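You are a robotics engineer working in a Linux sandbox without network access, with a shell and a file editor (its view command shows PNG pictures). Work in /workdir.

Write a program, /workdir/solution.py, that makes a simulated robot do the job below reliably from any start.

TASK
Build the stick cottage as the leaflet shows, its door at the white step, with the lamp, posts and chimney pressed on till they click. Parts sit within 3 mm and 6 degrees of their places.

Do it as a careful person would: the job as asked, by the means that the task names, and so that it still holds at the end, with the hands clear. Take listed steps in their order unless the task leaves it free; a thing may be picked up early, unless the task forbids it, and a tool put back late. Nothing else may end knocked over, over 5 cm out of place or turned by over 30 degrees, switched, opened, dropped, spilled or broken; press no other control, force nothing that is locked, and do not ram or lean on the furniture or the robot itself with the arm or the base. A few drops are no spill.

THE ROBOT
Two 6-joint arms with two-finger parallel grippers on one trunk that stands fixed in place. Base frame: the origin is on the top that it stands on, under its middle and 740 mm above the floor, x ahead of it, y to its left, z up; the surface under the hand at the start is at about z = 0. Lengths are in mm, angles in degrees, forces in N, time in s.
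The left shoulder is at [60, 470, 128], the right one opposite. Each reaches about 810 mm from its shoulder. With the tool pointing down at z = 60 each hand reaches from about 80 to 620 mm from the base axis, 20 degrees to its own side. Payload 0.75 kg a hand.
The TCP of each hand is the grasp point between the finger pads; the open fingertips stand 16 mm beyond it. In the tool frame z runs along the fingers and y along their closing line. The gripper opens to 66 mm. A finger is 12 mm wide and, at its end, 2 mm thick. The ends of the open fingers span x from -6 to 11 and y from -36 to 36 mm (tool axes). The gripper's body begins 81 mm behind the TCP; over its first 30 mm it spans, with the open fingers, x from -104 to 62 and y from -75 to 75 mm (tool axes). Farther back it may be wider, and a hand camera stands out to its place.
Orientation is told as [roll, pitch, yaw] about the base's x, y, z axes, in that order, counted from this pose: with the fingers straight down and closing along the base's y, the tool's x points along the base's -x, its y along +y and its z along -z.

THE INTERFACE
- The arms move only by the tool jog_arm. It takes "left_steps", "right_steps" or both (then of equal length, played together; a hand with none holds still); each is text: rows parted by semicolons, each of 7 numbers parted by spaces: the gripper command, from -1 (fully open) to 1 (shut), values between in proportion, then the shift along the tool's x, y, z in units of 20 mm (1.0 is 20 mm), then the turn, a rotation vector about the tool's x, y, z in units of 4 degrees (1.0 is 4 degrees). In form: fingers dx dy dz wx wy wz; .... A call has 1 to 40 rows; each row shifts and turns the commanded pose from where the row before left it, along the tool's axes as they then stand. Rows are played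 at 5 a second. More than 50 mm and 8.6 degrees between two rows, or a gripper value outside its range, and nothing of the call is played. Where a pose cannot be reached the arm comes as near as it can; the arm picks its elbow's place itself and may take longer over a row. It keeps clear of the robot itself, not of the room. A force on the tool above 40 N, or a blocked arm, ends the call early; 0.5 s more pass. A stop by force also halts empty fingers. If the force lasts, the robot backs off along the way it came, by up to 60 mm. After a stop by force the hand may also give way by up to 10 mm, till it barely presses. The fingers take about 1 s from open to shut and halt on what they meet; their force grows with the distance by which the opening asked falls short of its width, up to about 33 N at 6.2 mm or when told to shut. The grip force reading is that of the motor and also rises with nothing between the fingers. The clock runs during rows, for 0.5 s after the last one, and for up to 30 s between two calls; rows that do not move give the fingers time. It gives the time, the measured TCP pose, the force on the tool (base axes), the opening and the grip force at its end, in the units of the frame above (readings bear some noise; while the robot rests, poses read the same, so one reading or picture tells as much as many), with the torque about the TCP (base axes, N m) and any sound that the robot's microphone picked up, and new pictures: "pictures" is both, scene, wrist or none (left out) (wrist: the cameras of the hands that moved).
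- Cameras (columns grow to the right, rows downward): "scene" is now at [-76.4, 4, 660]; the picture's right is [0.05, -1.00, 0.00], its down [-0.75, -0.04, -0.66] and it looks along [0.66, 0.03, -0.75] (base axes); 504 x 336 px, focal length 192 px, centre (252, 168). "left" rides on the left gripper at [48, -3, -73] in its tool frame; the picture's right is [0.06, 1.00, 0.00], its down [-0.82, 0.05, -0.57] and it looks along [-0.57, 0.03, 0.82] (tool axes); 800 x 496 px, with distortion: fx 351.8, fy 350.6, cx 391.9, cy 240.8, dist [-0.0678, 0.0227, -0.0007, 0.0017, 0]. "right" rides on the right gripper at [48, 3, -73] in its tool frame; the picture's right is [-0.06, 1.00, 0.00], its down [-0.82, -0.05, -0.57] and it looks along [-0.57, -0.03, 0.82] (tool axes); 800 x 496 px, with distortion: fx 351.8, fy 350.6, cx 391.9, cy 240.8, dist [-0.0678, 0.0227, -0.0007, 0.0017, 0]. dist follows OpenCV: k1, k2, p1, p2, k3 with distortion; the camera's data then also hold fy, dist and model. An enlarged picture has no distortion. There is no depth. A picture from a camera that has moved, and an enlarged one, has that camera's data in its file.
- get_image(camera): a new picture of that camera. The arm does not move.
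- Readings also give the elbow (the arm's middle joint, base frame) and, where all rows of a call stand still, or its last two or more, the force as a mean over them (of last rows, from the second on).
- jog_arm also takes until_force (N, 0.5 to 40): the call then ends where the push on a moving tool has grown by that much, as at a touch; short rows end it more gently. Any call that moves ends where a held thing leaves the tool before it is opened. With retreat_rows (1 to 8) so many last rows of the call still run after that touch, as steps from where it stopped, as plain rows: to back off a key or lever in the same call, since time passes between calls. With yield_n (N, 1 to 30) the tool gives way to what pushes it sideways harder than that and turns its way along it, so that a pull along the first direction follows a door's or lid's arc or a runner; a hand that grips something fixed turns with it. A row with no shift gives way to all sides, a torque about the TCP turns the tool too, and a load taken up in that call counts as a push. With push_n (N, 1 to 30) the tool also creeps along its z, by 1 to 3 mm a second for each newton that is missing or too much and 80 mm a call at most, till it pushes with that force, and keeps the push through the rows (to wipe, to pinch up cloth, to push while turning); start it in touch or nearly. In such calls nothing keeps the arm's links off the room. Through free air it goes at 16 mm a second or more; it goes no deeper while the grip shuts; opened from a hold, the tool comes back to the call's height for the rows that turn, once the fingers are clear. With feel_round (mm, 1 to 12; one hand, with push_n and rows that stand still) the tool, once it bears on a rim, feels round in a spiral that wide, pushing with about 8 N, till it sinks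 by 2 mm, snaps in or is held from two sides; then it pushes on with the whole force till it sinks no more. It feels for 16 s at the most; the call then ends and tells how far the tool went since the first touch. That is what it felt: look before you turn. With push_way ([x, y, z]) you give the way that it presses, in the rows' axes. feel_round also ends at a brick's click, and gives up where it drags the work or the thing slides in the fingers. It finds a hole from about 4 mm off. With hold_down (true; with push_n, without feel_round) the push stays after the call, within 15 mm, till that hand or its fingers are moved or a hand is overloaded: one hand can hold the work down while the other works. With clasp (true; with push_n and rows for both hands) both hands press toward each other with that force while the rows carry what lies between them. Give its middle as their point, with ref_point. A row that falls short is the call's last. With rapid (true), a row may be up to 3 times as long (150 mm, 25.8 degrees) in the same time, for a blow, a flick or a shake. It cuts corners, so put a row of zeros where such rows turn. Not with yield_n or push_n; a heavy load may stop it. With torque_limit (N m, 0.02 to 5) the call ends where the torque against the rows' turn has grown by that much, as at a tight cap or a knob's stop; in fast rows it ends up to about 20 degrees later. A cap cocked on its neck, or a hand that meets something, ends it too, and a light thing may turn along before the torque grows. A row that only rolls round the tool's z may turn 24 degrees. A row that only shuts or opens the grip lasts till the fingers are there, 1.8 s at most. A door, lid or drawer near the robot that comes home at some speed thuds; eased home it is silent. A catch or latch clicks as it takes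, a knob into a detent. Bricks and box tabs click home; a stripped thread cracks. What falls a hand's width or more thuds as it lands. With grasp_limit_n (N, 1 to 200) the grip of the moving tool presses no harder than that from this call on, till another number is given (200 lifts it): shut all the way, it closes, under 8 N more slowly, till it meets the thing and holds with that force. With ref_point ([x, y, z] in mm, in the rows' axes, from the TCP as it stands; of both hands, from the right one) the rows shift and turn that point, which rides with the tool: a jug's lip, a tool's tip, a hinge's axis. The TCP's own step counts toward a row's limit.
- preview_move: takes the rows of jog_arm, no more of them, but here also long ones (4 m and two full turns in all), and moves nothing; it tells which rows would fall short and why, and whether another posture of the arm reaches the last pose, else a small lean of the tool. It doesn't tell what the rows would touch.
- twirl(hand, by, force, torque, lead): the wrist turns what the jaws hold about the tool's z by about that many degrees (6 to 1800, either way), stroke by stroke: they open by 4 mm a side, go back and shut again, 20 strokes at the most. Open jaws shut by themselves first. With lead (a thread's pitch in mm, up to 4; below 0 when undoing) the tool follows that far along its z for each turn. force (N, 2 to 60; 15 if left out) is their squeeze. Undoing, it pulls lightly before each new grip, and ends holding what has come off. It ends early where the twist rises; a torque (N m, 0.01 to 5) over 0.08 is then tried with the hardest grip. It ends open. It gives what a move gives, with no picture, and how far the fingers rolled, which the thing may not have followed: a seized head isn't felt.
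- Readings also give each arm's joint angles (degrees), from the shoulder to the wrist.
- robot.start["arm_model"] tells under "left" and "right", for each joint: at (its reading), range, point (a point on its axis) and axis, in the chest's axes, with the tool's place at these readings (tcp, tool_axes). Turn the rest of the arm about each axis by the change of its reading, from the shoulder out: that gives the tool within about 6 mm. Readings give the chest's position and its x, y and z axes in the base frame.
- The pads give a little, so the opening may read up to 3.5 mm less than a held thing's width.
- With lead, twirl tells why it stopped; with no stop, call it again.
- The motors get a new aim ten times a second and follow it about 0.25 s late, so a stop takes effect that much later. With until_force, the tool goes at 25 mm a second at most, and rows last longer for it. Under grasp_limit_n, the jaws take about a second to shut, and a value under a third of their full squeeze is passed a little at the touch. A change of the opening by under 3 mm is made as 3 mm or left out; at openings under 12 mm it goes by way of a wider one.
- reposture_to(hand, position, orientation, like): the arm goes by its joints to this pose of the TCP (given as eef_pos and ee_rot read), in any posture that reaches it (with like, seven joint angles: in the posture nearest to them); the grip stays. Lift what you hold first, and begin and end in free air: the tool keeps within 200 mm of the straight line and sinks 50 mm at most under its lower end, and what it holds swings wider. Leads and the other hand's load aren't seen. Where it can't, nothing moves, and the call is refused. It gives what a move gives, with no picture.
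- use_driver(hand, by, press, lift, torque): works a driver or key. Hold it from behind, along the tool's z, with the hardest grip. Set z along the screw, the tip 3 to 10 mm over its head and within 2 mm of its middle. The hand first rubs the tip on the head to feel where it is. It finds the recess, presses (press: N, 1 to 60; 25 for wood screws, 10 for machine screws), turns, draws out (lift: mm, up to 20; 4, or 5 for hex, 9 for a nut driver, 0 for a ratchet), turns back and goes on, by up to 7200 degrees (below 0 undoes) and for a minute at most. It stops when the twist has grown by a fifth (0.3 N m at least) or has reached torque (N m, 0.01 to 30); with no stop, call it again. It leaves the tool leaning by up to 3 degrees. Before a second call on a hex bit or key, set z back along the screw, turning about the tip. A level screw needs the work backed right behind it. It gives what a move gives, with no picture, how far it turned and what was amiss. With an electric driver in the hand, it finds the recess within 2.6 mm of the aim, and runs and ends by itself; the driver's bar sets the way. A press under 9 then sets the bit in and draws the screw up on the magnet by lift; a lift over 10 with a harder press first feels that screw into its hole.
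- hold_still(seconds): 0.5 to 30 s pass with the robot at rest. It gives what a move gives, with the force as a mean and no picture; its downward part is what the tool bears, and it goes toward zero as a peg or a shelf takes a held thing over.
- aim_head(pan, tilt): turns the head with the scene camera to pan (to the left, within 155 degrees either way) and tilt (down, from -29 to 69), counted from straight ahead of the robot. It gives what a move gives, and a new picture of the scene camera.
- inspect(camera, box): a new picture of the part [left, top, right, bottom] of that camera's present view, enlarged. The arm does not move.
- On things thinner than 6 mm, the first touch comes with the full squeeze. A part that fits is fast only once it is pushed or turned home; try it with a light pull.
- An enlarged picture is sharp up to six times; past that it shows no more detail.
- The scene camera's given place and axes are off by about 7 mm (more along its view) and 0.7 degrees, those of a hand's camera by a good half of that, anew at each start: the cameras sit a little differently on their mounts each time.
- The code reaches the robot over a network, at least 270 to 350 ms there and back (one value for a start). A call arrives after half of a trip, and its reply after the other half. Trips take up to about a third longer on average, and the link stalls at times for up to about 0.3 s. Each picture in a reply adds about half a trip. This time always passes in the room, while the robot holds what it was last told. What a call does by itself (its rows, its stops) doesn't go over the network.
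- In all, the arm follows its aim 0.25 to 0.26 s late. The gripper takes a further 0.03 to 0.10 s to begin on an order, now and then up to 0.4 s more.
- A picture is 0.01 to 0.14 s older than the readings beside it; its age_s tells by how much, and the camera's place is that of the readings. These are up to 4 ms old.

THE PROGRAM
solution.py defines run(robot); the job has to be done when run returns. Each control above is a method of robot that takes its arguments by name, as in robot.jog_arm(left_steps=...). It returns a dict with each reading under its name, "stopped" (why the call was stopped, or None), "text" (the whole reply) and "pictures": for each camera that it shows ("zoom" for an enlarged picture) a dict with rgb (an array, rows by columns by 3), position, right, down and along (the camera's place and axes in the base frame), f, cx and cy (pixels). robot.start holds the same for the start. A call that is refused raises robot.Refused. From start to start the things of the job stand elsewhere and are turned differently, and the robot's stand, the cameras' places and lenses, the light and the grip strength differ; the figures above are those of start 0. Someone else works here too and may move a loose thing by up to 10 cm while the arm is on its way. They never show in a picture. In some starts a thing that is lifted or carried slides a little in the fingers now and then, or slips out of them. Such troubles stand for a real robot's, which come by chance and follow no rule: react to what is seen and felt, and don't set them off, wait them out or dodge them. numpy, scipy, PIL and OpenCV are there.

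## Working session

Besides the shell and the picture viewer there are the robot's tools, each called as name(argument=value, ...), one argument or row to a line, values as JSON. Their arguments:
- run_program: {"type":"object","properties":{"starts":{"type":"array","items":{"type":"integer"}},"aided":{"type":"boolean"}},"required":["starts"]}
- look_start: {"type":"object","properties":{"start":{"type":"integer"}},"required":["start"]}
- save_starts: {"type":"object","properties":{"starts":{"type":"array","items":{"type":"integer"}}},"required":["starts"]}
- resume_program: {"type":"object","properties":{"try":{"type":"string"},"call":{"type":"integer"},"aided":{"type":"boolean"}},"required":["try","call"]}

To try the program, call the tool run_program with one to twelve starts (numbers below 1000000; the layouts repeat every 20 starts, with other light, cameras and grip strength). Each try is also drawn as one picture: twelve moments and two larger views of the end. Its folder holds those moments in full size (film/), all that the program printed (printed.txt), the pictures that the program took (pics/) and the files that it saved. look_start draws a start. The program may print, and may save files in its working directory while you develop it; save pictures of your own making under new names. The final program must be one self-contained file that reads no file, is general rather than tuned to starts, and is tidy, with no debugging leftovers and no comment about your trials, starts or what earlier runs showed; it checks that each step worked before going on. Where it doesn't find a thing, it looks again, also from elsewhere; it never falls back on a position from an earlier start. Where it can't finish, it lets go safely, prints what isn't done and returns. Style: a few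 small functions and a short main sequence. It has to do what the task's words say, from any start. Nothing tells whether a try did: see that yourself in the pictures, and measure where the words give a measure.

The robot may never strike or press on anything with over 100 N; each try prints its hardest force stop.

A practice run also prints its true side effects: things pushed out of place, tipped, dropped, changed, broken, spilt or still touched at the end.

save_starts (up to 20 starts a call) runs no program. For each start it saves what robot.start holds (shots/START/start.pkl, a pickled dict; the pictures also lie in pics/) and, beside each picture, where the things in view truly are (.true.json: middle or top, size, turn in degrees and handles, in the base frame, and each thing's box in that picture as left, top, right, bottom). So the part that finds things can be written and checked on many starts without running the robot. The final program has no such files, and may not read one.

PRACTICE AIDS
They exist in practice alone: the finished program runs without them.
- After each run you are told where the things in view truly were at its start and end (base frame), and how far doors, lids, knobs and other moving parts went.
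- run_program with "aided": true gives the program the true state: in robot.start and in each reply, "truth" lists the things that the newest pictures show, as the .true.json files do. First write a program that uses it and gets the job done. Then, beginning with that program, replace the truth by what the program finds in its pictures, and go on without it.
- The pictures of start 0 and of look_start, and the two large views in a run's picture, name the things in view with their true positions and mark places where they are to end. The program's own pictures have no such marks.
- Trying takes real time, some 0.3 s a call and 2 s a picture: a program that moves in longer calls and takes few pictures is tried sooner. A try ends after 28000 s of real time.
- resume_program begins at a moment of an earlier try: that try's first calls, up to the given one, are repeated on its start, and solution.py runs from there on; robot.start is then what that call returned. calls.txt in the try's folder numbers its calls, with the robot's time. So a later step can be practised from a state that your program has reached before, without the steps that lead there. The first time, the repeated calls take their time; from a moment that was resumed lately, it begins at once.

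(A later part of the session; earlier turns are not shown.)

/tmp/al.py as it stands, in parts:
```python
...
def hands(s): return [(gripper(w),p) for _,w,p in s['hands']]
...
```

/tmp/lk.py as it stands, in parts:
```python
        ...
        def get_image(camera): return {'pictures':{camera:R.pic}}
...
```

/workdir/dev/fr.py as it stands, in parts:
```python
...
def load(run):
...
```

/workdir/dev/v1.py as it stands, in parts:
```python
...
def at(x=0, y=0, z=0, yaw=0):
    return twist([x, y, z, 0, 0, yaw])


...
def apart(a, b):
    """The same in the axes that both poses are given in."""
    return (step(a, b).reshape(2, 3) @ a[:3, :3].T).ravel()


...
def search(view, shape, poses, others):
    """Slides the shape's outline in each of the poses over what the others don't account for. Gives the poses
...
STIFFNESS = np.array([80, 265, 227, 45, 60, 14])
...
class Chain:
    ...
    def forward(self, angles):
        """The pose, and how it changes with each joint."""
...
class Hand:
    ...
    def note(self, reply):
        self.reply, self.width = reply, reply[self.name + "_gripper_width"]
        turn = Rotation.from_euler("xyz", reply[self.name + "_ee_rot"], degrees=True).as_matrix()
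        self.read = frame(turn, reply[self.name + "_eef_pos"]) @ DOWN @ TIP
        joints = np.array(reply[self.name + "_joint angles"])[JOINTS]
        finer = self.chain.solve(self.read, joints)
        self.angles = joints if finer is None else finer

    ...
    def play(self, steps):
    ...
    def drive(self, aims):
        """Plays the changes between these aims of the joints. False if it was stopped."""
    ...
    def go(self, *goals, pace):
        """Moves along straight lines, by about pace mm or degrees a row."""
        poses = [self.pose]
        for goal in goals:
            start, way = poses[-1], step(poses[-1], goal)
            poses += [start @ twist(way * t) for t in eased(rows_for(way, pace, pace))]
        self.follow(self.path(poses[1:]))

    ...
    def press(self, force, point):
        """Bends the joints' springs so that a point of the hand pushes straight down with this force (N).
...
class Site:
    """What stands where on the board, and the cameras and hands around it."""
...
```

run_program(
  starts=[84673,5009],
)

```text
start 84673: the program ran to its end; ended at 713 s after 360 calls; force stops 0; side effects: none; picture: runs/063_start84673/film.png
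truly, at the start (base frame, mm): cottage plot middle [364.0, 80.0, 29.0], turned -90.0 degrees; plain wall middle [426.0, 385.0, 54.0], turned 0.0 degrees; window wall middle [309.0, 325.0, 54.0], turned 0.0 degrees; window wall middle [426.0, -235.0, 54.0], turned 0.0 degrees; door wall middle [309.0, -235.0, 54.0], turned 0.0 degrees; cottage roof middle [409.0, -115.0, 50.0], turned -90.0 degrees; battery puck lamp middle [274.0, -70.0, 32.0], turned -90.0 degrees; grooved post middle [319.0, 205.0, 59.0], turned -90.0 degrees; grooved post middle [409.0, 205.0, 59.0], turned -90.0 degrees; grooved post middle [319.0, 260.0, 59.0], turned -90.0 degrees; grooved post middle [409.0, 260.0, 59.0], turned -90.0 degrees; chimney stack middle [274.0, -155.0, 34.0], turned -90.0 degrees; blue craft board middle [364.0, 80.0, 16.0], turned -90.0 degrees; stick cottage leaflet middle [646.0, 179.0, 133.0], turned -89.0 degrees
truly, at the end (base frame, mm): cottage plot middle [361.0, 81.0, 29.0], turned -90.0 degrees; plain wall middle [406.0, 81.0, 68.0], turned 90.0 degrees; window wall middle [362.0, 126.0, 68.0], turned 0.0 degrees; window wall middle [361.0, 36.0, 68.0], turned 0.0 degrees; door wall middle [316.0, 81.0, 68.0], turned 90.0 degrees; cottage roof middle [362.0, 82.0, 125.0], turned -90.0 degrees; battery puck lamp middle [361.0, 81.0, 46.0], turned -89.0 degrees; grooved post middle [316.0, 36.0, 63.0], turned -88.0 degrees; grooved post middle [406.0, 36.0, 63.0], turned -90.0 degrees; grooved post middle [317.0, 126.0, 63.0], turned -90.0 degrees; grooved post middle [407.0, 126.0, 63.0], turned -91.0 degrees; chimney stack middle [362.0, 51.0, 160.0], turned -90.0 degrees; blue craft board middle [364.0, 80.0, 16.0], turned -90.0 degrees; stick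 cottage leaflet middle [646.0, 179.0, 133.0], turned -89.0 degrees
1.27  0.28 -0.09  0.02] w 5.3
     plot plot [-2.73  0.32 -0.18] 1 0.79
     held change [-0.12 -0.7   0.63 -0.06  0.09 -0.02] 0.72 5
   by sight   [-1.49  1.28 -8.78  0.32  0.08  0.09]
   by reading [-0.58  0.28  1.68  0.51 -0.    0.48]
     plot plot [-2.64  0.37 -0.12] 1 0.77
     held change [-0.22 -0.07 -0.54 -0.05  0.03 -0.01] 0.75 5
   by sight   [-0.28  0.47  2.32  0.58 -0.04  0.56]
   by reading [ 0.18  1.19  1.65  0.59 -0.21  0.15]
   by reading [-0.04 -0.95  1.18  0.38 -0.37  0.14]
   by reading [ 0.04  1.   -0.35  0.68 -0.3   0.21]
   by reading [ 1.09  0.25  0.48  0.29 -0.2   0.14]
   by reading [-0.51  0.55  0.17  0.29 -0.12  0.3 ]
     plot plot [-2.68  0.3  -0.18] 1 0.78
     held change [ 0.06 -0.12  0.13  0.03  0.02 -0.04] 0.75 5
   by sight   [-0.65  0.65  0.02  0.27 -0.13  0.28]
  in [ 0.1   0.58  7.26 -0.07  0.12 -0.26]
  STIRRED [ 0.65  0.26  5.07 -0.08 -0.12 -0.01]
  STIRRED [-1.16 -0.34  2.75 -0.07  0.13 -0.02]
     plot plot [-2.64  0.38 -0.14] 1 0.78
     held change [ 0.15 -0.06  0.27  0.03  0.03  0.08] 0.75 1
  in by sight [-1.04 -0.53  3.04 -0.03  0.16  0.02]
  down [-1.04 -0.53  3.04 -0.03  0.16  0.02]
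     plot plot [-2.6   0.5  -0.07] 1 0.81
  FINAL roof [-0.92 -0.42  0.51  0.04 -0.03 -0.07] 0.82
===== chimney lean 25 t 646.0
  seen [-0.03  0.17 -0.26 -0.08  0.09  0.01] 0.9 0.0
  seen [-0.03  0.   -0.05 -0.32  0.07  0.01] 0.93 0.0
  at grasp [-0.04  0.   -0.62 -0.03 -0.38  0.13]
  held [ 0.13 -0.1  -0.24 -0.56 -0.    0.3 ] w 17.3
     plot roof [-3.42  0.21 -0.13] 1 0.71
     held change [-0.09 -0.33  0.71  1.13  0.12 -0.11] 0.84 5
   by sight   [-2.57  2.92 -9.39 -0.73 -0.12  0.28]
   by reading [ 0.96 -1.45  0.65 -0.23  0.15 -0.02]
   by reading [-0.01 -0.6  -0.65 -0.13  0.05  0.15]
     plot roof [-3.46  0.23 -0.15] 1 0.69
     held change [-0.11 -0.17  0.09 -0.01  0.18  0.11] 0.84 5
   by sight   [-0.01 -0.38 -0.71 -0.12 -0.12  0.02]
  in [-0.73  0.54  8.69  0.5  -0.16  0.31]
  STIRRED [-0.58  0.77  8.4   0.12  0.21 -0.05]
  STIRRED [ 0.47 -0.53  2.14 -0.29  0.04 -0.11]
     plot roof [-3.18  0.37  0.03] 1 0.63
     held change [-0.05 -0.11 -0.04 -0.23  0.03  0.1 ] 0.82 1
  in by sight [ 0.08 -0.84  2.07 -0.53  0.06 -0.2 ]
  down [ 0.08 -0.84  2.07 -0.53  0.06 -0.2 ]
  press 5 [ 1.15  0.26  1.56 -0.34 -0.12 -0.07]
      !! 699.6 None ['heard: snap'] w 17.3
  press 15 [ 1.34  0.81  0.45 -0.24 -0.12  0.03]
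     plot roof [-1.79  1.65  0.25] 1 0.73
  FINAL chimney [-0.06  0.01  0.48  0.83  0.05 -0.21] 0.82
CLICKS 6 t 712.6

start 5009: the program ran to its end; ended at 776 s after 376 calls; force stops 0; side effects: none; picture: runs/063_start5009/film.png
truly, at the start (base frame, mm): cottage plot middle [314.0, 80.0, 29.0], turned -90.0 degrees; plain wall middle [376.0, 385.0, 54.0], turned 0.0 degrees; window wall middle [259.0, 325.0, 54.0], turned 0.0 degrees; window wall middle [376.0, -235.0, 54.0], turned 0.0 degrees; door wall middle [259.0, -235.0, 54.0], turned 0.0 degrees; cottage roof middle [359.0, -115.0, 50.0], turned -90.0 degrees; battery puck lamp middle [224.0, -70.0, 32.0], turned -90.0 degrees; grooved post middle [269.0, 205.0, 59.0], turned -90.0 degrees; grooved post middle [359.0, 205.0, 59.0], turned -90.0 degrees; grooved post middle [269.0, 260.0, 59.0], turned -90.0 degrees; grooved post middle [359.0, 260.0, 59.0], turned -90.0 degrees; chimney stack middle [224.0, -155.0, 34.0], turned -90.0 degrees; blue craft board middle [314.0, 80.0, 16.0], turned -90.0 degrees; stick cottage leaflet middle [589.0, 80.0, 133.0], turned -90.0 degrees
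truly, at the end (base frame, mm): cottage plot middle [308.0, 87.0, 29.0], turned -91.0 degrees; plain wall middle [353.0, 85.0, 68.0], turned 89.0 degrees; window wall middle [309.0, 131.0, 68.0], turned -1.0 degrees; window wall middle [307.0, 41.0, 68.0], turned -1.0 degrees; door wall middle [262.0, 87.0, 68.0], turned 89.0 degrees; cottage roof middle [307.0, 87.0, 125.0], turned -92.0 degrees; battery puck lamp middle [308.0, 87.0, 46.0], turned -91.0 degrees; grooved post middle [262.0, 43.0, 63.0], turned -91.0 degrees; grooved post middle [352.0, 41.0, 63.0], turned -92.0 degrees; grooved post middle [263.0, 133.0, 63.0], turned -91.0 degrees; grooved post middle [353.0, 131.0, 63.0], turned -91.0 degrees; chimney stack middle [306.0, 56.0, 160.0], turned -91.0 degrees; blue craft board middle [314.0, 80.0, 16.0], turned -90.0 degrees; stick cottage leaflet middle [589.0, 80.0, 133.0], turned -90.0 degrees
   plot plot [-5.76  7.26 -1.53] 1 0.77
     held change [ 0.16 -0.04 -0.1   0.01 -0.1  -0.04] 0.93 1
  in by sight [-0.13 -0.6  57.47 -0.87  0.36 -0.56]
  ends [-41.09   0.51  58.1   39.89  -0.28  56.85]
  down [-0.96 -1.19 -0.03 -0.14  0.17  0.11]
     plot plot [-6.18  6.2  -1.11] 1 0.74
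  FINAL door wall [-0.17  0.39 -0.1   0.02  0.17 -0.12] 0.95
===== roof lean 25 t 654.0
  seen [-0.01 -0.28 -0.07 -0.09  0.02  0.02] 0.91 0.0
  seen [ 0.09  0.47 -0.21  0.25 -0.03 -0.03] 0.93 0.0
  at grasp [0.71 0.14 0.51 0.24 0.07 0.04]
  held [-0.11  0.63  1.07  0.09  0.14  0.09] w 5.0
     plot plot [-6.77  6.21 -1.25] 1 0.77
     held change [ 0.04 -0.38  0.12 -0.09 -0.06 -0.2 ] 0.81 5
   by sight   [ -0.33   0.92 -11.73   0.32   0.09  -0.29]
   by reading [-0.54  0.65  2.89  0.12  0.07  0.22]
   by reading [-0.2   0.78 -0.41  0.33  0.07  0.29]
   by reading [-0.39  0.24 -1.4   0.13 -0.01  0.45]
     plot plot [-6.63  6.25 -1.15] 1 0.78
     held change [-0.04 -0.3   0.11 -0.   -0.05 -0.05] 0.81 5
   by sight   [-0.12  0.56 -1.52  0.12  0.03  0.58]
  in [-0.26  0.31  1.44 -0.11 -0.01 -0.34]
     plot plot [-6.78  6.17 -1.33] 1 0.8
     held change [ 0.03  0.02 -0.01  0.03 -0.02 -0.04] 0.8 1
  in by sight [-0.08  0.46  1.43 -0.07 -0.03 -0.19]
  down [-0.08  0.46  1.43 -0.07 -0.03 -0.19]
     plot plot [-6.59  6.36 -1.13] 1 0.8
  FINAL roof [-0.39  0.48  0.16 -0.02  0.01 -0.41] 0.85
===== chimney lean 20 t 714.3
  seen [ 0.03  0.06 -0.12  0.12  0.07  0.  ] 0.84 0.0
  seen [-0.04  0.18 -0.19 -0.33 -0.04  0.  ] 0.93 0.0
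  at grasp [ 1.05  1.38 -0.06  0.06 -0.53  0.11]
  held [ 0.1   0.94  0.44 -0.83 -0.12  0.16] w 17.1
     plot roof [-6.89  7.02 -1.48] 1 0.79
     held change [-0.28 -0.43  0.42  0.23  0.31  0.59] 0.89 5
   by sight   [-0.19  1.13 -9.48  0.07 -0.13 -0.68]
   by reading [ 0.1   0.33  0.23 -0.02 -0.32  0.02]
     plot roof [-6.87  6.99 -1.5 ] 1 0.76
     held change [-0.07 -0.09  0.12  0.14  0.1   0.28] 0.84 5
   by sight   [ 0.27  0.45  0.06 -0.17 -0.43 -0.29]
  in [-1.   -0.18  5.55  0.38  0.43  0.53]
     plot roof [-7.13  6.58 -1.65] 1 0.75
     held change [ 0.16  0.06 -0.15 -0.15 -0.18 -0.5 ] 0.84 1
  in by sight [-0.45  0.23  5.35  0.22  0.25  0.18]
  down [-0.45  0.23  5.35  0.22  0.25  0.18]
  press 5 [-0.56 -0.32  2.26 -0.28  0.28  0.49]
      !! 763.1 None ['heard: snap'] w 17.1
  press 15 [-0.1   0.37  0.36 -0.27  0.19  0.75]
     plot roof [-6.95  6.92 -1.67] 1 0.75
  FINAL chimney [-0.13  0.07  0.24  0.29  0.18  0.58] 0.87
CLICKS 6 t 775.3
```

```bash
cd /workdir; ./lg 063_start84673 | cut -c1-420; python3 - <<'E'
L=[l.split() for l in open('/workdir/runs/062_start84673/calls.txt')]
t=0;out=''
for n,tt,_,k in L:
    d=float(tt)-t;t=float(tt)
    out+=(f' {n}:{d:.1f}' if k=='jog_arm' else ' I' if k=='get_image' else 'z')
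print(out)
E
```

```text
##### 063_start84673
 | look left True [-0.0 5.2 3.9 1.2 1.6 2.1] [0.0 -0. 0.0 0. 0. 0. ] | look right True [-6.9 1.8 -0.6 -1.0 -1.3 1.0] [-0.0 0.0 -0.0 -0. -0. -0. ] | look left True [2.9 -1.8 -2.2 -0.4 0.3 -0.0] [0. 0.0 -0.0 -0.0 -0. 0. ] | look right True [-0.9 -1.9 -0.5 0. -0.3 -0.1] [-0.0 -0.0 -0.0 0.0 -0. -0. ] | scene 150 [3.1 -0.7 1.9 0.1 -0.1 0.3]
lamp lean 20 t 18.1: seen 0.95 0.0 seen 0.91 0.0 <6/3> in [0.2 1.0 1.8] p5 !snap p15(1.2,2.1,0.8) FINAL [0.0 0.1 0.8 0.0 -0.1 -0.1] 0.69
back right post lean 0 t 99.8: | look left True [0.1 -0.1 -0.8 0.1 0.2 0.0] [0.1 -0.0 -0.1 0.0 0.0 0.0] seen 0.71 0.0 seen 0.73 0.0 <3/2> in [-0.3 -1.4 10.3] STIRRED [0.4 0.2 8.4] STIRRED [1.0 -0.6 9.0] STIRRED [-0.4 0.3 4.2] p5 !snap p15 FINAL [0.0 -0.3 0.2 0.1 -0.1 -0.1] 0.77
front right post lean 0 t 170.3: seen 0.74 0.0 seen 0.82 0.0 <1/2> in [0.1 -1.0 8.4] STIRRED [-0.7 0.4 5.2] p5 !snap p15 FINAL [0.2 -0.4 -0.5 -0.3 -0.2 1.0] 0.7
back left post lean 0 t 222.7: seen 0.84 0.0 seen 0.84 0.0 <1/2> in [0.4 -0.9 8.2] STIRRED [0.3 0.3 5.8] p5 !snap p15(-0.1,2.1,-0.3) FINAL [0.3 0.5 0.1 0.3 -0.5 0.8] 0.7
front left post lean 0 t 273.7: seen 0.83 0.0 seen 0.82 0.0 <1/2> in [-0.1 0.1 4.9] p5 !snap p15 FINAL [-1.1 0.6 0.0 0.3 0.6 3.0] 0.66
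plain wall lean 0 t 323.2: seen 0.99 0.0 seen 0.89 0.0 <3/2> in [-0.1 0.3 58.5] down [-0.3 -0.2 1.5] FINAL [-0.5 0.3 0.1 -0.0 0.1 -0.0] 0.94
left window wall lean 0 t 382.6: seen 1.0 0.0 seen 0.92 0.0 <2/2> in [0.6 0.5 60.1] down [0.3 -0.5 -0.2] FINAL [-0.0 0.1 0.1 0.0 0.1 -0. ] 0.94
right window wall lean 35 t 447.8: seen 0.92 0.0 seen 1.0 0.0 <6/3> in [0.5 0.9 57.4] down [-0.1 0.5 1.0] FINAL [-0.2 0.2 0.3 -0.1 0.0 -0.2] 0.92
door wall lean 25 t 520.0: seen 1.0 0.0 seen 0.74 0.0 {held change [4.7 0.14 -0.82 0.37 -2.53 0.48] 0.79 5} <1/2> in [0.3 0.7 59.0] down [-0.7 0.4 0.3] FINAL [-0.1 0.1 0.2 -0.0 0.1 -0.1] 0.88
roof lean 35 t 572.5: seen 0.92 0.0 seen 0.85 0.0 <6/3> in [0.1 0.6 7.3] STIRRED [0.7 0.3 5.1] STIRRED [-1.2 -0.3 2.8] FINAL [-0.9 -0.4 0.5 0.0 -0.0 -0.1] 0.82
chimney lean 25 t 646.0: seen 0.9 0.0 seen 0.93 0.0 <2/2> in [-0.7 0.5 8.7] STIRRED [-0.6 0.8 8.4] STIRRED [0.5 -0.5 2.1] p5 !snap p15 FINAL [-0.1 0.0 0.5 0.8 0.1 -0.2] 0.82 | CLICKS 6 t 712.6
 I I 3:6.1 4:1.5 I 6:6.1 7:1.5 Iz 10:7.5 11:4.4 I 13:4.6 14:2.3 I 16:2.4 I 18:2.4 19:4.0 Izz 23:4.7 24:4.1 Izz 28:2.8 Izz 32:3.0 33:2.6 34:1.6 35:2.5 Izz 39:4.8 40:1.7 I 42:2.4 43:9.1 I 45:5.4 46:2.4 I 48:2.6 I 50:2.5 51:4.0 Izz 55:5.6 56:4.1 57:4.0 Izz 61:3.4 62:1.9 63:1.7 Izz 67:3.3 68:2.7 69:1.6 70:2.5 Izz 74:2.7 75:5.5 I 77:4.6 78:4.1 79:4.1 80:4.1 81:2.4 I 83:2.4 I 85:2.4 86:4.0 Izz 90:5.7 91:4.0 92:4.1 Izz 96:3.7 97:1.7 Izz 101:3.4 102:2.6 103:1.7 104:2.5 Izz 108:2.5 109:3.7 I 111:4.7 112:4.1 113:2.5 I 115:2.5 I 117:2.5 118:3.8 Izz 122:6.0 123:4.1 124:4.0 Izz 128:6.8 129:4.1 130:4.1 Izz 134:5.9 135:4.1 136:4.0 137:4.1 Izz 141:5.9 142:4.0 Izz 146:4.2 147:1.7 148:1.6 Izz 152:3.6 153:2.6 154:1.7 155:2.4 Izz 159:2.7 160:3.2 I 162:4.6 163:4.1 164:2.4 I 166:2.4 I 168:2.4 169:3.7 Izz 173:6.0 174:4.1 Izz 178:4.9 179:1.7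 Izz 183:3.8 184:2.6 185:1.7 186:2.4 Izz 190:2.7 191:4.2 I 193:4.5 194:2.5 I 196:2.5 I 198:2.5 199:5.8 Izz 203:5.6 204:4.0 Izz 208:4.5 209:1.6 Izz 213:4.6 214:1.7 215:2.4 Izz 219:3.2 220:5.3 I 222:4.5 223:2.3 I 225:2.3 I 227:2.4 228:4.1 Izz 232:5.7 233:4.2 234:4.0 Izz 238:6.2 239:4.1 Izz 243:5.3 Izz 247:5.2 248:1.6 249:2.5 Izz 253:7.7 254:2.1 I 256:2.9 257:5.8 I 259:4.7 260:2.2 I 262:2.5 I 264:2.3 265:4.5 Izz 269:5.4 270:4.1 Izz 274:4.5 Izz 278:4.7 279:1.7 280:2.4 Izz 284:2.7 285:4.0 I 287:4.5 288:2.3 I 290:2.4 I 292:2.4 293:5.9 Izz 297:5.5 298:4.1 299:4.1 Izz 303:5.6 Izz 307:4.7 Izz 311:4.9 312:1.6 313:2.5 Izz 317:3.3 318:3.5 I 320:4.7 321:2.0 I 323:2.4 I 325:2.4 326:4.4 Izz 330:6.0 331:4.1 332:4.1 333:4.1 334:4.0 335:4.1 336:4.1 Izz 340:6.0 341:4.1 Izz 345:4.2 Izz 349:2.7 350:2.5 Izz 354:4.4 355:4.1 I 357:4.8 358:4.1 359:2.2 I 361:2.5 I 363:2.4 364:4.9 Izz 368:5.0 369:4.1 370:4.0 371:4.1 Izz 375:5.0 Izz 379:3.0 380:1.7 381:1.6 382:1.7 383:1.8 Izz 387:3.8 388:2.6 389:2.7 390:2.7 391:2.6 392:2.7 393:2.6 394:1.7 395:2.4 Izz 399:4.3 400:1.9 I
```

```bash
cd /workdir; cat > solution.py <<'E'
def run(robot):
    def show(r):
        print(r['time'], [l for l in r['text'].split('\n') if 'heard' in l], r['right_eef_pos'], r['right_ee_rot'], r['right_contact_force'],
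              [(t['name'][-7:], t['centre'], t['tilt']) for t in r.get('truth', []) if any(k in t['name'] for k in ('post', 'roof', 'chim', 'plot'))])
    show(robot.start)
    show(robot.hold_still(seconds=3))
    show(robot.get_image(camera='scene'))
E
```

```text
(no output)
```

resume_program(
  try="062_start84673",
  call=388,
  aided=true,
)

```text
start 84673: the program crashed; ended at 814 s after 2 calls; force stops 0; side effects: ct chimney is still touched; picture: runs/064_start84673/film.png
truly, at the start (base frame, mm): cottage plot middle [364.0, 80.0, 29.0], turned -90.0 degrees; plain wall middle [426.0, 385.0, 54.0], turned 0.0 degrees; window wall middle [309.0, 325.0, 54.0], turned 0.0 degrees; window wall middle [426.0, -235.0, 54.0], turned 0.0 degrees; door wall middle [309.0, -235.0, 54.0], turned 0.0 degrees; cottage roof middle [409.0, -115.0, 50.0], turned -90.0 degrees; battery puck lamp middle [274.0, -70.0, 32.0], turned -90.0 degrees; grooved post middle [319.0, 205.0, 59.0], turned -90.0 degrees; grooved post middle [409.0, 205.0, 59.0], turned -90.0 degrees; grooved post middle [319.0, 260.0, 59.0], turned -90.0 degrees; grooved post middle [409.0, 260.0, 59.0], turned -90.0 degrees; chimney stack middle [274.0, -155.0, 34.0], turned -90.0 degrees; blue craft board middle [364.0, 80.0, 16.0], turned -90.0 degrees; stick cottage leaflet middle [646.0, 179.0, 133.0], turned -89.0 degrees
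truly, at the end (base frame, mm): cottage plot middle [365.0, 81.0, 29.0], turned -90.0 degrees; window wall middle [365.0, 126.0, 68.0], turned 0.0 degrees; window wall middle [364.0, 35.0, 68.0], turned 0.0 degrees; door wall middle [319.0, 81.0, 68.0], turned 89.0 degrees; cottage roof middle [363.0, 79.0, 125.0], turned -91.0 degrees; battery puck lamp middle [365.0, 81.0, 46.0], turned -90.0 degrees; grooved post middle [319.0, 36.0, 63.0], turned -90.0 degrees; grooved post middle [409.0, 36.0, 63.0], turned -90.0 degrees; grooved post middle [320.0, 127.0, 63.0], turned -90.0 degrees; grooved post middle [410.0, 126.0, 63.0], turned -91.0 degrees; chimney stack middle [363.0, 49.0, 160.0], turned -90.0 degrees; blue craft board middle [364.0, 80.0, 16.0], turned -90.0 degrees; stick cottage leaflet middle [646.0, 179.0, 133.0], turned -89.0 degrees
809.0 ['heard: snap, pop, pop'] [364.0, 48.5, 173.2] [3.1, -29.9, 86.7] [-1.8, -1.8, -1.1] [('ge plot', [365.0, 82.0, 29.0], 0), ('ge roof', [363.0, 80.0, 125.0], 0), ('ed post', [319.0, 37.0, 63.0], 1), ('ed post', [409.0, 36.0, 63.0], 0), ('ed post', [320.0, 127.0, 63.0], 0), ('ed post', [410.0, 126.0, 63.0], 0), ('y stack', [363.0, 49.0, 160.0], 1)]
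812.9 ['heard: snap'] [363.8, 48.1, 173.4] [3.2, -29.8, 86.6] [0.6, 1.8, -1.1] [('ge plot', [365.0, 81.0, 29.0], 0), ('ge roof', [363.0, 80.0, 125.0], 0), ('ed post', [319.0, 36.0, 63.0], 1), ('ed post', [409.0, 36.0, 63.0], 0), ('ed post', [320.0, 127.0, 63.0], 0), ('ed post', [410.0, 126.0, 63.0], 0), ('y stack', [363.0, 49.0, 160.0], 1)]
Traceback (most recent call last):
  File "solution.py", line 7, in run
    show(robot.get_image(camera='scene'))
    ~~~~^^^^^^^^^^^^^^^^^^^^^^^^^^^^^^^^^
  File "solution.py", line 3, in show
    print(r['time'], [l for l in r['text'].split('\n') if 'heard' in l], r['right_eef_pos'], r['right_ee_rot'], r['right_contact_force'],
          ~^^^^^^^^
KeyError: 'time'
```

```bash
cd /workdir; ls -t dev | head -20; for r in 051_start4006 052_start4006 053_start4006 055_start2011 056_start2011 057_start2011 058_start2011; do echo "== $r"; grep -a "heard\|pop\|snap" runs/$r/printed.txt | cut -c1-150 | head -14; done
```

```text
v1.py
p6_job.py
p5_site.py
p4_hand.py
tf.py
p3_vision.py
n.py
hooks.py
lp.py
fr3.py
fr2.py
fr.py
p2_shapes.py
p1_geometry.py
r2.py
r1.py
off.py
calib.py
x3.py
x2.py
== 051_start4006
      !! 611.9 None ['heard: pop'] w 0.0
      !! 613.4 None ['heard: snap'] w 0.0
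      !! 634.1 None ['heard: pop'] w 0.0
      !! 635.6 None ['heard: snap'] w 0.0
== 052_start4006
== 053_start4006
      !! 616.8 None ['heard: pop'] w 0.0
      !! 618.3 None ['heard: snap'] w 0.0
== 055_start2011
== 056_start2011
      !! 664.0 None ['heard: pop'] w 0.0
      !! 666.6 None ['heard: snap'] w 0.0
      !! 864.3 None ['heard: snap'] w 17.0
== 057_start2011
== 058_start2011
      !! 715.3 None ['heard: pop'] w 21.0
      !! 717.9 None ['heard: snap'] w 21.0
```

save_starts(
  starts=[84673],
)

```text
shots/84673: start.pkl, pics/000_scene.true.json, pics/000_right.true.json, pics/000_left.true.json
```

```bash
cd /workdir; cat > dev/pp.py <<'E'


def run(robot):
    now = robot.start
    robot.start = pickle.load(open('/workdir/shots/84673/start.pkl', 'rb'))
    site = Site(robot)
    hand = site.hands['right']
    hand.note(now); hand.other.note(now); hand.opening = 0
    hand.aim = hand.angles
    def listen(n):
        for _ in range(n):
            hand.play([np.zeros(6)] * 10)
        T = robot.get_image(camera='scene').get('truth', [])
        print('   ', [(t['name'][-4:], [int(x) for x in t['centre']], t['tilt']) for t in T if any(k in t['name'] for k in ('post', 'roof', 'chim', 'plot'))])
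    listen(2)
    home = hand.angles
    for force, side in ((18, (0, 0)), (24, (0, 0)), (27, (0, 0)), (20, (-4, 0)), (20, (0, -4)), (20, (4, 0)), (20, (0, 4)), (27, (-5, -5)), (27, (5, 5)), (27, (5, -5)), (27, (-5, 5))):
        print('press', force, side, 'snaps', hand.snaps, 'pops', hand.pops)
        pose, slope = hand.chain.forward(hand.angles + hand.errors[:6])
        point = np.array([0, 0, 10])
        lin = slope[:3] + np.cross(slope[3:].T, pose[:3, :3] @ point).T
        bend = np.degrees(np.degrees(np.r_[side, -force] @ lin) / 1000 / STIFFNESS)
        shoulder = np.eye(6)[1] * hand.slack * np.sign(bend)
        hand.drive([hand.aim, *(hand.angles + shoulder + bend * share for share in (0.3, 0.7, 1, 1, 1, 0.4)), *[hand.angles] * 16])
        listen(1)
    print('snaps', hand.snaps, 'pops', hand.pops)
E
./mk pp.py
```

```text
(no output)
```

resume_program(
  try="062_start84673",
  call=388,
  aided=true,
)

```text
start 84673: the program ran to its end; ended at 916 s after 36 calls; force stops 0; side effects: ct roof is still touched; ct chimney is still touched; picture: runs/066_start84673/film.png
truly, at the start (base frame, mm): cottage plot middle [364.0, 80.0, 29.0], turned -90.0 degrees; plain wall middle [426.0, 385.0, 54.0], turned 0.0 degrees; window wall middle [309.0, 325.0, 54.0], turned 0.0 degrees; window wall middle [426.0, -235.0, 54.0], turned 0.0 degrees; door wall middle [309.0, -235.0, 54.0], turned 0.0 degrees; cottage roof middle [409.0, -115.0, 50.0], turned -90.0 degrees; battery puck lamp middle [274.0, -70.0, 32.0], turned -90.0 degrees; grooved post middle [319.0, 205.0, 59.0], turned -90.0 degrees; grooved post middle [409.0, 205.0, 59.0], turned -90.0 degrees; grooved post middle [319.0, 260.0, 59.0], turned -90.0 degrees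; grooved post middle [409.0, 260.0, 59.0], turned -90.0 degrees; chimney stack middle [274.0, -155.0, 34.0], turned -90.0 degrees; blue craft board middle [364.0, 80.0, 16.0], turned -90.0 degrees; stick cottage leaflet middle [646.0, 179.0, 133.0], turned -89.0 degrees
truly, at the end (base frame, mm): cottage plot middle [364.0, 75.0, 29.0], turned -90.0 degrees; window wall middle [364.0, 120.0, 68.0], turned 0.0 degrees; window wall middle [363.0, 31.0, 68.0], turned -1.0 degrees; door wall middle [319.0, 76.0, 68.0], turned 89.0 degrees; cottage roof middle [364.0, 76.0, 125.0], turned -91.0 degrees; battery puck lamp middle [364.0, 75.0, 46.0], turned -90.0 degrees; grooved post middle [319.0, 31.0, 63.0], turned -90.0 degrees; grooved post middle [409.0, 30.0, 63.0], turned -89.0 degrees; grooved post middle [319.0, 121.0, 63.0], turned -90.0 degrees; grooved post middle [409.0, 120.0, 63.0], turned -91.0 degrees; chimney stack middle [363.0, 44.0, 160.0], turned -91.0 degrees; blue craft board middle [364.0, 80.0, 16.0], turned -90.0 degrees; stick cottage leaflet middle [646.0, 179.0, 133.0], turned -89.0 degrees
'tack', [363, 49, 160], 0)]
press 24 (0, 0) snaps 1 pops 0
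    [('plot', [364, 80, 29], 0), ('roof', [363, 79, 125], 0), ('post', [318, 35, 63], 0), ('post', [408, 35, 63], 0), ('post', [319, 125, 63], 0), ('post', [409, 124, 63], 0), ('tack', [363, 48, 160], 0)]
press 27 (0, 0) snaps 1 pops 0
      !! 840.6 None ['heard: pop'] w 17.3
    [('plot', [363, 80, 29], 0), ('roof', [364, 79, 125], 0), ('post', [318, 35, 63], 0), ('post', [408, 34, 63], 0), ('post', [319, 125, 63], 0), ('post', [409, 124, 63], 0), ('tack', [363, 48, 160], 0)]
press 20 (-4, 0) snaps 1 pops 1
    [('plot', [363, 80, 29], 0), ('roof', [364, 78, 125], 0), ('post', [318, 35, 63], 0), ('post', [408, 34, 63], 0), ('post', [319, 125, 63], 0), ('post', [409, 124, 63], 0), ('tack', [363, 47, 160], 0)]
press 20 (0, -4) snaps 1 pops 1
    [('plot', [363, 80, 29], 0), ('roof', [364, 78, 125], 0), ('post', [318, 35, 63], 0), ('post', [408, 34, 63], 0), ('post', [319, 125, 63], 0), ('post', [409, 124, 63], 0), ('tack', [363, 47, 160], 0)]
press 20 (4, 0) snaps 1 pops 1
    [('plot', [364, 80, 29], 0), ('roof', [364, 79, 124], 0), ('post', [318, 35, 63], 0), ('post', [408, 34, 63], 0), ('post', [319, 125, 63], 0), ('post', [409, 124, 63], 0), ('tack', [364, 48, 160], 0)]
press 20 (0, 4) snaps 1 pops 1
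    [('plot', [363, 80, 29], 0), ('roof', [364, 78, 125], 0), ('post', [318, 35, 63], 0), ('post', [408, 34, 63], 0), ('post', [319, 125, 63], 0), ('post', [409, 124, 63], 0), ('tack', [363, 47, 160], 0)]
press 27 (-5, -5) snaps 1 pops 1
    [('plot', [363, 80, 29], 0), ('roof', [363, 78, 127], 2), ('post', [318, 35, 63], 0), ('post', [408, 34, 63], 0), ('post', [319, 125, 63], 0), ('post', [409, 124, 63], 0), ('tack', [362, 46, 161], 2)]
press 27 (5, 5) snaps 1 pops 1
    [('plot', [363, 79, 29], 0), ('roof', [362, 75, 125], 0), ('post', [318, 33, 63], 3), ('post', [408, 32, 63], 3), ('post', [319, 125, 63], 0), ('post', [409, 124, 63], 0), ('tack', [362, 44, 161], 0)]
press 27 (5, -5) snaps 1 pops 1
      !! 903.7 None ['heard: snap, snap'] w 16.7
    [('plot', [364, 75, 29], 0), ('roof', [364, 75, 126], 2), ('post', [319, 31, 63], 0), ('post', [409, 30, 63], 0), ('post', [319, 121, 63], 0), ('post', [409, 120, 63], 0), ('tack', [363, 43, 161], 2)]
press 27 (-5, 5) snaps 3 pops 1
    [('plot', [364, 75, 29], 0), ('roof', [364, 76, 125], 0), ('post', [319, 31, 63], 0), ('post', [409, 30, 63], 0), ('post', [319, 121, 63], 0), ('post', [409, 120, 63], 0), ('tack', [363, 44, 160], 0)]
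snaps 3 pops 1
```

```bash
cd /workdir; python3 - <<'E'
import glob,re
for d in sorted(glob.glob('runs/0[3-6]*')):
    try: T=open(d+'/printed.txt',errors='ignore').read()
    except: continue
    if '===== chimney' not in T: continue
    S=T[T.rindex('===== chimney'):]
    out=d[5:]+' '+S.split('\n')[0][14:21]
    fr=re.findall(r'FINAL roof \[(.*?)\]',T)
    if fr: out+=' roof('+','.join(f'{float(x):.1f}' for x in fr[-1].split()[:2])+')'
    for l in S.split('\n'):
        l=l.strip()
        m=re.search(r'\[(.*?)\]',l)
        if l.startswith(('down','press','ease')): out+=' '+(l.split()[1] if not l.startswith('down') else 'dn')+'('+','.join(f'{float(x):.1f}' for x in m.group(1).split()[:3])+')'
        if l.startswith('!!'): out+=' !'+m.group(1).replace("'heard: ",'').replace("'",'') if m else ''
    print(out[:260])
E
grep -l -a "pop" runs/0[3-6]*/printed.txt
```

```text
036_start1 lean 15 roof(0.3,-0.0) dn(-0.4,0.2,4.8) 15(-1.1,-0.6,-0.5) !snap, pop, pop 18(-0.8,-1.1,-1.5) 21(-0.9,-1.5,-1.4) 24(-1.0,-0.7,-1.8) 27(-1.1,-1.3,-2.0) 27(-1.2,-2.0,-1.6)
036_start2 lean 5  roof(0.1,-0.1) dn(-0.5,0.1,2.3) !snap 15(-1.0,-0.5,-0.8)
036_start6 lean 0  roof(-0.7,0.9) dn(-0.3,0.2,2.2) !snap 15(-1.4,-1.8,0.5)
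040_start10 lean 0  roof(-0.8,0.6) dn(-0.5,0.2,4.7) 5(-1.3,-1.8,2.0) 15(-1.9,-3.4,2.1) !snap, pop 18(-2.5,-4.3,0.8) !snap 21(-2.9,-4.9,0.7)
040_start7 lean 5  roof(-1.1,-0.1) dn(-0.2,0.3,1.5) 5(-0.1,0.5,1.2) !snap 15(-0.4,-0.5,0.7)
040_start8 lean 0  roof(-0.5,1.1) dn(0.3,0.4,4.4) 5(-0.3,-0.9,2.5) !snap 15(-0.8,-1.2,0.4)
040_start9 lean 15 roof(-0.3,-0.1) dn(-0.0,0.2,1.5) 5(-0.3,0.1,1.4) !snap 15(-0.4,-0.7,0.3)
041_start2011 lean 15 roof(-0.7,0.6)
041_start2012 lean 25 roof(-0.6,0.3)
041_start2013 lean 30 roof(-0.8,0.3) dn(-0.2,0.3,4.4) 5(-0.2,-0.2,1.7) 15(-1.0,-1.7,1.2) !snap 18(-1.2,-2.0,-0.0)
041_start2014 lean 10 roof(-0.2,-0.2) dn(-0.1,0.1,3.7) 5(0.4,0.1,1.7) !snap 15(0.1,0.2,0.4)
046_start2016 lean 5  roof(-0.3,-0.8) dn(0.2,0.1,4.0) 5(0.7,-0.1,1.7) !snap 15(0.4,-0.1,0.4)
046_start2017 lean 10 roof(0.6,-1.2) dn(-0.4,-0.2,1.6) 5(-0.1,0.3,1.6) !snap 15(-0.2,0.8,0.4)
046_start2018 lean 0  roof(-0.1,-1.0) dn(0.3,-0.2,3.1) 5(-0.1,-1.1,1.7) !snap 15(-0.1,-0.5,0.3)
048_start3011 lean 15 roof(-1.0,0.1) dn(0.2,0.1,5.4) 5(0.6,-0.7,2.2) !snap 15(0.8,-0.6,0.7)
048_start3012 lean 25 roof(-0.4,0.3) dn(-0.4,-0.3,4.6) 5(-0.7,0.5,3.0) !snap 15(-0.6,0.1,0.7)
048_start3013 lean 25 roof(0.2,-0.8) dn(0.0,0.1,3.2) 5(0.3,1.0,1.3) !snap 15(0.1,0.7,0.3)
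048_start3019 lean 0  roof(-0.5,0.6) dn(-0.4,0.4,4.1) 5(0.2,0.1,2.2) !snap 15(0.0,0.1,0.9)
049_start4000 lean 5  roof(0.1,-0.9) dn(-0.1,0.5,5.0) 5(-1.0,-0.8,4.6) 15(-1.6,-1.0,4.5) !snap 18(-1.6,-0.5,2.3)
049_start4001 lean 15 roof(0.1,0.1) dn(-0.3,-0.3,1.5) 5(0.2,-0.1,1.4) !snap 15(0.4,0.3,0.5)
049_start4002 lean 5  roof(-1.3,-0.4) dn(0.1,0.4,3.5) 5(-0.5,0.0,1.6) !snap 15(-0.1,1.0,2.0)
049_start4003 lean 0  roof(-1.0,-0.2) dn(-0.3,0.4,4.9) 5(-0.2,0.5,1.2) !snap 15(-0.3,0.1,0.0)
049_start4004 lean 30 roof(-1.0,-0.2) dn(-0.3,-0.5,2.2) 5(0.0,0.3,1.4) !snap 15(0.2,0.7,0.0)
049_start4005 lean 0  roof(-0.2,0.2) dn(0.4,0.1,1.8) 5(0.9,1.1,1.5) !snap 15(0.4,0.9,0.5)
050_start4006 lean 0  roof(-0.9,0.2) dn(-0.3,0.3,4.7) 5(0.2,-0.7,2.3) !snap 15(0.2,-0.2,0.9)
050_start4007 lean 0  roof(-0.3,-0.4) dn(-0.4,-0.3,2.5) 5(-0.4,0.7,1.4) !snap 15(-0.4,0.7,0.2)
050_start4008 lean 0  roof(-0.2,-0.0) dn(0.1,-0.1,5.1) 5(0.1,-0.4,1.3) !snap 15(0.3,-0.1,0.3)
050_start4009 lean 20 roof(-0.9,0.5) dn(0.2,-0.1,1.6) 5(0.4,0.1,1.5) !snap 15(0.1,0.0,0.2)
050_start4010 lean 0  roof(-0.3,-0.1) dn(-0.4,-0.0,3.5) 5(-0.8,-0.9,1.9) !snap 15(-1.1,-1.4,0.6)
050_start4015 lean 0  roof(0.5,-0.8) dn(-0.2,-0.2,4.1) 5(-0.8,-0.8,1.7) 15(-1.0,-0.8,1.6) !snap 18(-1.3,-1.0,0.4)
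056_start2011 lean 15 roof(-1.2,-0.0) dn(-0.1,-0.2,4.6) 5(0.6,0.4,1.9) !snap 15(0.2,0.8,0.6)
059_start10 lean 0  roof(0.3,0.0) dn(-0.1,0.4,5.2) 5(-0.4,-0.4,1.8) !snap 15(-0.6,-0.7,0.5)
059_start7 lean 0  roof(0.2,0.1) dn(0.2,-0.1,2.4) 5(0.6,-0.2,1.9) !snap 15(0.5,0.5,0.8)
063_start5009 lean 20 roof(-0.4,0.5) dn(-0.5,0.2,5.3) 5(-0.6,-0.3,2.3) !snap 15(-0.1,0.4,0.4)
063_start84673 lean 25 roof(-0.9,-0.4) dn(0.1,-0.8,2.1) 5(1.1,0.3,1.6) !snap 15(1.3,0.8,0.5)
runs/030_start4/printed.txt
runs/031_start4/printed.txt
runs/034_start15/printed.txt
runs/035_start4/printed.txt
runs/036_start1/printed.txt
runs/036_start2/printed.txt
runs/040_start10/printed.txt
runs/041_start2011/printed.txt
runs/042_start2012/printed.txt
runs/050_start4006/printed.txt
runs/051_start4006/printed.txt
runs/053_start4006/printed.txt
runs/056_start2011/printed.txt
runs/058_start2011/printed.txt
runs/064_start84673/printed.txt
runs/066_start84673/printed.txt
```

```bash
cd /workdir; cat > dev/pp0.py <<'E'


def wake(robot, start):
    now = robot.start
    robot.start = pickle.load(open(f'/workdir/shots/{start}/start.pkl', 'rb'))
    site = Site(robot)
    hand = site.hands['right']
    hand.note(now); hand.other.note(now); hand.opening = 0
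    hand.aim = hand.angles
    return site, hand
def listen(hand, n, tag=''):
    for _ in range(n):
        hand.play([np.zeros(6)] * 10)
    T = hand.robot.get_image(camera='scene').get('truth', [])
    print('   ', tag, hand.snaps, hand.pops, ' '.join(f"{t['name'][-4:]}{[int(x) for x in t['centre']]}{t['tilt']:.0f}".replace(' ', '') for t in T if any(k in t['name'] for k in ('post', 'roof', 'chim', 'plot'))))
E
cat > dev/pp.py <<'E'
def run(robot):
    site, hand = wake(robot, 84673)
    listen(hand, 2)
    home = hand.pose
    for x, y in ((0, -5), (0, 5), (0, 0), (-5, 0), (5, 0), (0, 0), (-5, -5), (5, 5), (5, -5), (-5, 5), (0, 0)):
        hand.go(at(x, y) @ home, pace=3)
        listen(hand, 1, (x, y))
E
./mk pp0.py pp.py
```

```text
(no output)
```

resume_program(
  try="062_start84673",
  call=388,
  aided=true,
)

```text
start 84673: the program ran to its end; ended at 874 s after 36 calls; force stops 0; side effects: ct chimney is still touched; picture: runs/067_start84673/film.png
truly, at the start (base frame, mm): cottage plot middle [364.0, 80.0, 29.0], turned -90.0 degrees; plain wall middle [426.0, 385.0, 54.0], turned 0.0 degrees; window wall middle [309.0, 325.0, 54.0], turned 0.0 degrees; window wall middle [426.0, -235.0, 54.0], turned 0.0 degrees; door wall middle [309.0, -235.0, 54.0], turned 0.0 degrees; cottage roof middle [409.0, -115.0, 50.0], turned -90.0 degrees; battery puck lamp middle [274.0, -70.0, 32.0], turned -90.0 degrees; grooved post middle [319.0, 205.0, 59.0], turned -90.0 degrees; grooved post middle [409.0, 205.0, 59.0], turned -90.0 degrees; grooved post middle [319.0, 260.0, 59.0], turned -90.0 degrees; grooved post middle [409.0, 260.0, 59.0], turned -90.0 degrees; chimney stack middle [274.0, -155.0, 34.0], turned -90.0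 degrees; blue craft board middle [364.0, 80.0, 16.0], turned -90.0 degrees; stick cottage leaflet middle [646.0, 179.0, 133.0], turned -89.0 degrees
truly, at the end (base frame, mm): cottage plot middle [365.0, 82.0, 29.0], turned -91.0 degrees; window wall middle [366.0, 127.0, 68.0], turned -1.0 degrees; window wall middle [362.0, 35.0, 69.0], turned -1.0 degrees; door wall middle [319.0, 83.0, 69.0], turned 88.0 degrees; cottage roof middle [363.0, 78.0, 126.0], turned -91.0 degrees; battery puck lamp middle [365.0, 82.0, 46.0], turned -91.0 degrees; grooved post middle [318.0, 36.0, 63.0], turned -91.0 degrees; grooved post middle [408.0, 35.0, 64.0], turned -91.0 degrees; grooved post middle [321.0, 128.0, 63.0], turned -91.0 degrees; grooved post middle [411.0, 127.0, 63.0], turned -92.0 degrees; chimney stack middle [363.0, 47.0, 162.0], turned -90.0 degrees; blue craft board middle [364.0, 80.0, 16.0], turned -90.0 degrees; stick cottage leaflet middle [646.0, 179.0, 133.0], turned -89.0 degrees
      !! 813.6 None ['heard: snap'] w 17.3
     1 0 plot[365,81,29]0 roof[363,79,125]0 post[319,36,63]1 post[409,36,63]0 post[320,126,63]0 post[410,126,63]0 tack[363,49,160]1
    (0, -5) 1 0 plot[363,78,29]0 roof[362,76,125]0 post[317,32,63]1 post[408,32,63]0 post[319,123,63]0 post[409,122,63]0 tack[362,45,161]1
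    (0, 5) 1 0 plot[364,80,29]0 roof[366,82,125]1 post[318,36,63]0 post[408,35,63]0 post[320,126,63]0 post[410,125,63]0 tack[366,51,161]1
    (0, 0) 1 0 plot[364,80,29]0 roof[364,80,125]0 post[318,36,63]0 post[408,35,63]0 post[320,126,63]0 post[410,125,63]0 tack[364,49,160]0
    (-5, 0) 1 0 plot[363,79,29]0 roof[362,77,125]0 post[316,34,63]1 post[407,33,63]0 post[319,125,63]0 post[409,123,63]0 tack[361,46,160]0
    (5, 0) 1 0 plot[363,81,29]0 roof[364,82,125]1 post[317,37,63]0 post[407,35,63]0 post[319,127,63]0 post[409,125,63]0 tack[365,51,161]1
    (0, 0) 1 0 plot[363,81,29]0 roof[363,80,125]0 post[317,37,63]0 post[407,35,63]0 post[319,127,63]0 post[409,125,63]0 tack[363,49,160]0
    (-5, -5) 1 0 plot[361,77,29]0 roof[360,75,125]0 post[314,32,63]1 post[405,31,63]0 post[317,123,63]0 post[407,121,63]0 tack[359,44,160]0
      !! 854.6 None ['heard: pop'] w 17.3
    (5, 5) 1 1 plot[365,83,29]0 roof[366,84,125]1 post[318,38,63]0 post[409,37,63]0 post[321,129,63]0 post[411,127,63]1 tack[366,53,161]1
      !! 860.2 None ['heard: pop'] w 17.3
    (5, -5) 1 2 plot[365,82,29]0 roof[367,76,126]1 post[319,36,63]4 post[409,34,63]3 post[321,128,63]0 post[411,126,63]0 tack[367,45,161]1
    (-5, 5) 1 2 plot[365,82,29]0 roof[366,83,126]0 post[319,39,63]0 post[409,37,64]1 post[321,128,63]0 post[411,127,63]1 tack[365,52,161]0
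    (0, 0) 1 2 plot[365,82,29]0 roof[363,78,126]1 post[318,36,63]3 post[408,35,64]3 post[321,128,63]0 post[411,127,63]1 tack[363,47,162]1
```

```bash
cd /workdir; cat $(ls -d runs/* | tail -1)/printed.txt
```

```text
      !! 813.6 None ['heard: snap'] w 17.3
     1 0 plot[365,81,29]0 roof[363,79,125]0 post[319,36,63]1 post[409,36,63]0 post[320,126,63]0 post[410,126,63]0 tack[363,49,160]1
    (0, -5) 1 0 plot[363,78,29]0 roof[362,76,125]0 post[317,32,63]1 post[408,32,63]0 post[319,123,63]0 post[409,122,63]0 tack[362,45,161]1
    (0, 5) 1 0 plot[364,80,29]0 roof[366,82,125]1 post[318,36,63]0 post[408,35,63]0 post[320,126,63]0 post[410,125,63]0 tack[366,51,161]1
    (0, 0) 1 0 plot[364,80,29]0 roof[364,80,125]0 post[318,36,63]0 post[408,35,63]0 post[320,126,63]0 post[410,125,63]0 tack[364,49,160]0
    (-5, 0) 1 0 plot[363,79,29]0 roof[362,77,125]0 post[316,34,63]1 post[407,33,63]0 post[319,125,63]0 post[409,123,63]0 tack[361,46,160]0
    (5, 0) 1 0 plot[363,81,29]0 roof[364,82,125]1 post[317,37,63]0 post[407,35,63]0 post[319,127,63]0 post[409,125,63]0 tack[365,51,161]1
    (0, 0) 1 0 plot[363,81,29]0 roof[363,80,125]0 post[317,37,63]0 post[407,35,63]0 post[319,127,63]0 post[409,125,63]0 tack[363,49,160]0
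    (-5, -5) 1 0 plot[361,77,29]0 roof[360,75,125]0 post[314,32,63]1 post[405,31,63]0 post[317,123,63]0 post[407,121,63]0 tack[359,44,160]0
      !! 854.6 None ['heard: pop'] w 17.3
    (5, 5) 1 1 plot[365,83,29]0 roof[366,84,125]1 post[318,38,63]0 post[409,37,63]0 post[321,129,63]0 post[411,127,63]1 tack[366,53,161]1
      !! 860.2 None ['heard: pop'] w 17.3
    (5, -5) 1 2 plot[365,82,29]0 roof[367,76,126]1 post[319,36,63]4 post[409,34,63]3 post[321,128,63]0 post[411,126,63]0 tack[367,45,161]1
    (-5, 5) 1 2 plot[365,82,29]0 roof[366,83,126]0 post[319,39,63]0 post[409,37,64]1 post[321,128,63]0 post[411,127,63]1 tack[365,52,161]0
    (0, 0) 1 2 plot[365,82,29]0 roof[363,78,126]1 post[318,36,63]3 post[408,35,64]3 post[321,128,63]0 post[411,127,63]1 tack[363,47,162]1
```

```bash
cd /workdir; cat > dev/pp.py <<'E'
def run(robot):
    site, hand = wake(robot, 84673)
    print(robot.start.keys())
    listen(hand, 0)
    point = hand.pose[:3, :3].T @ [0, 0, -10]
    for force in (15,):
        before = hand.pose
        hand.press(force, point)
        listen(hand, 1, (force, apart(before, hand.pose)))
E
./mk pp0.py pp.py
```

```text
(no output)
```

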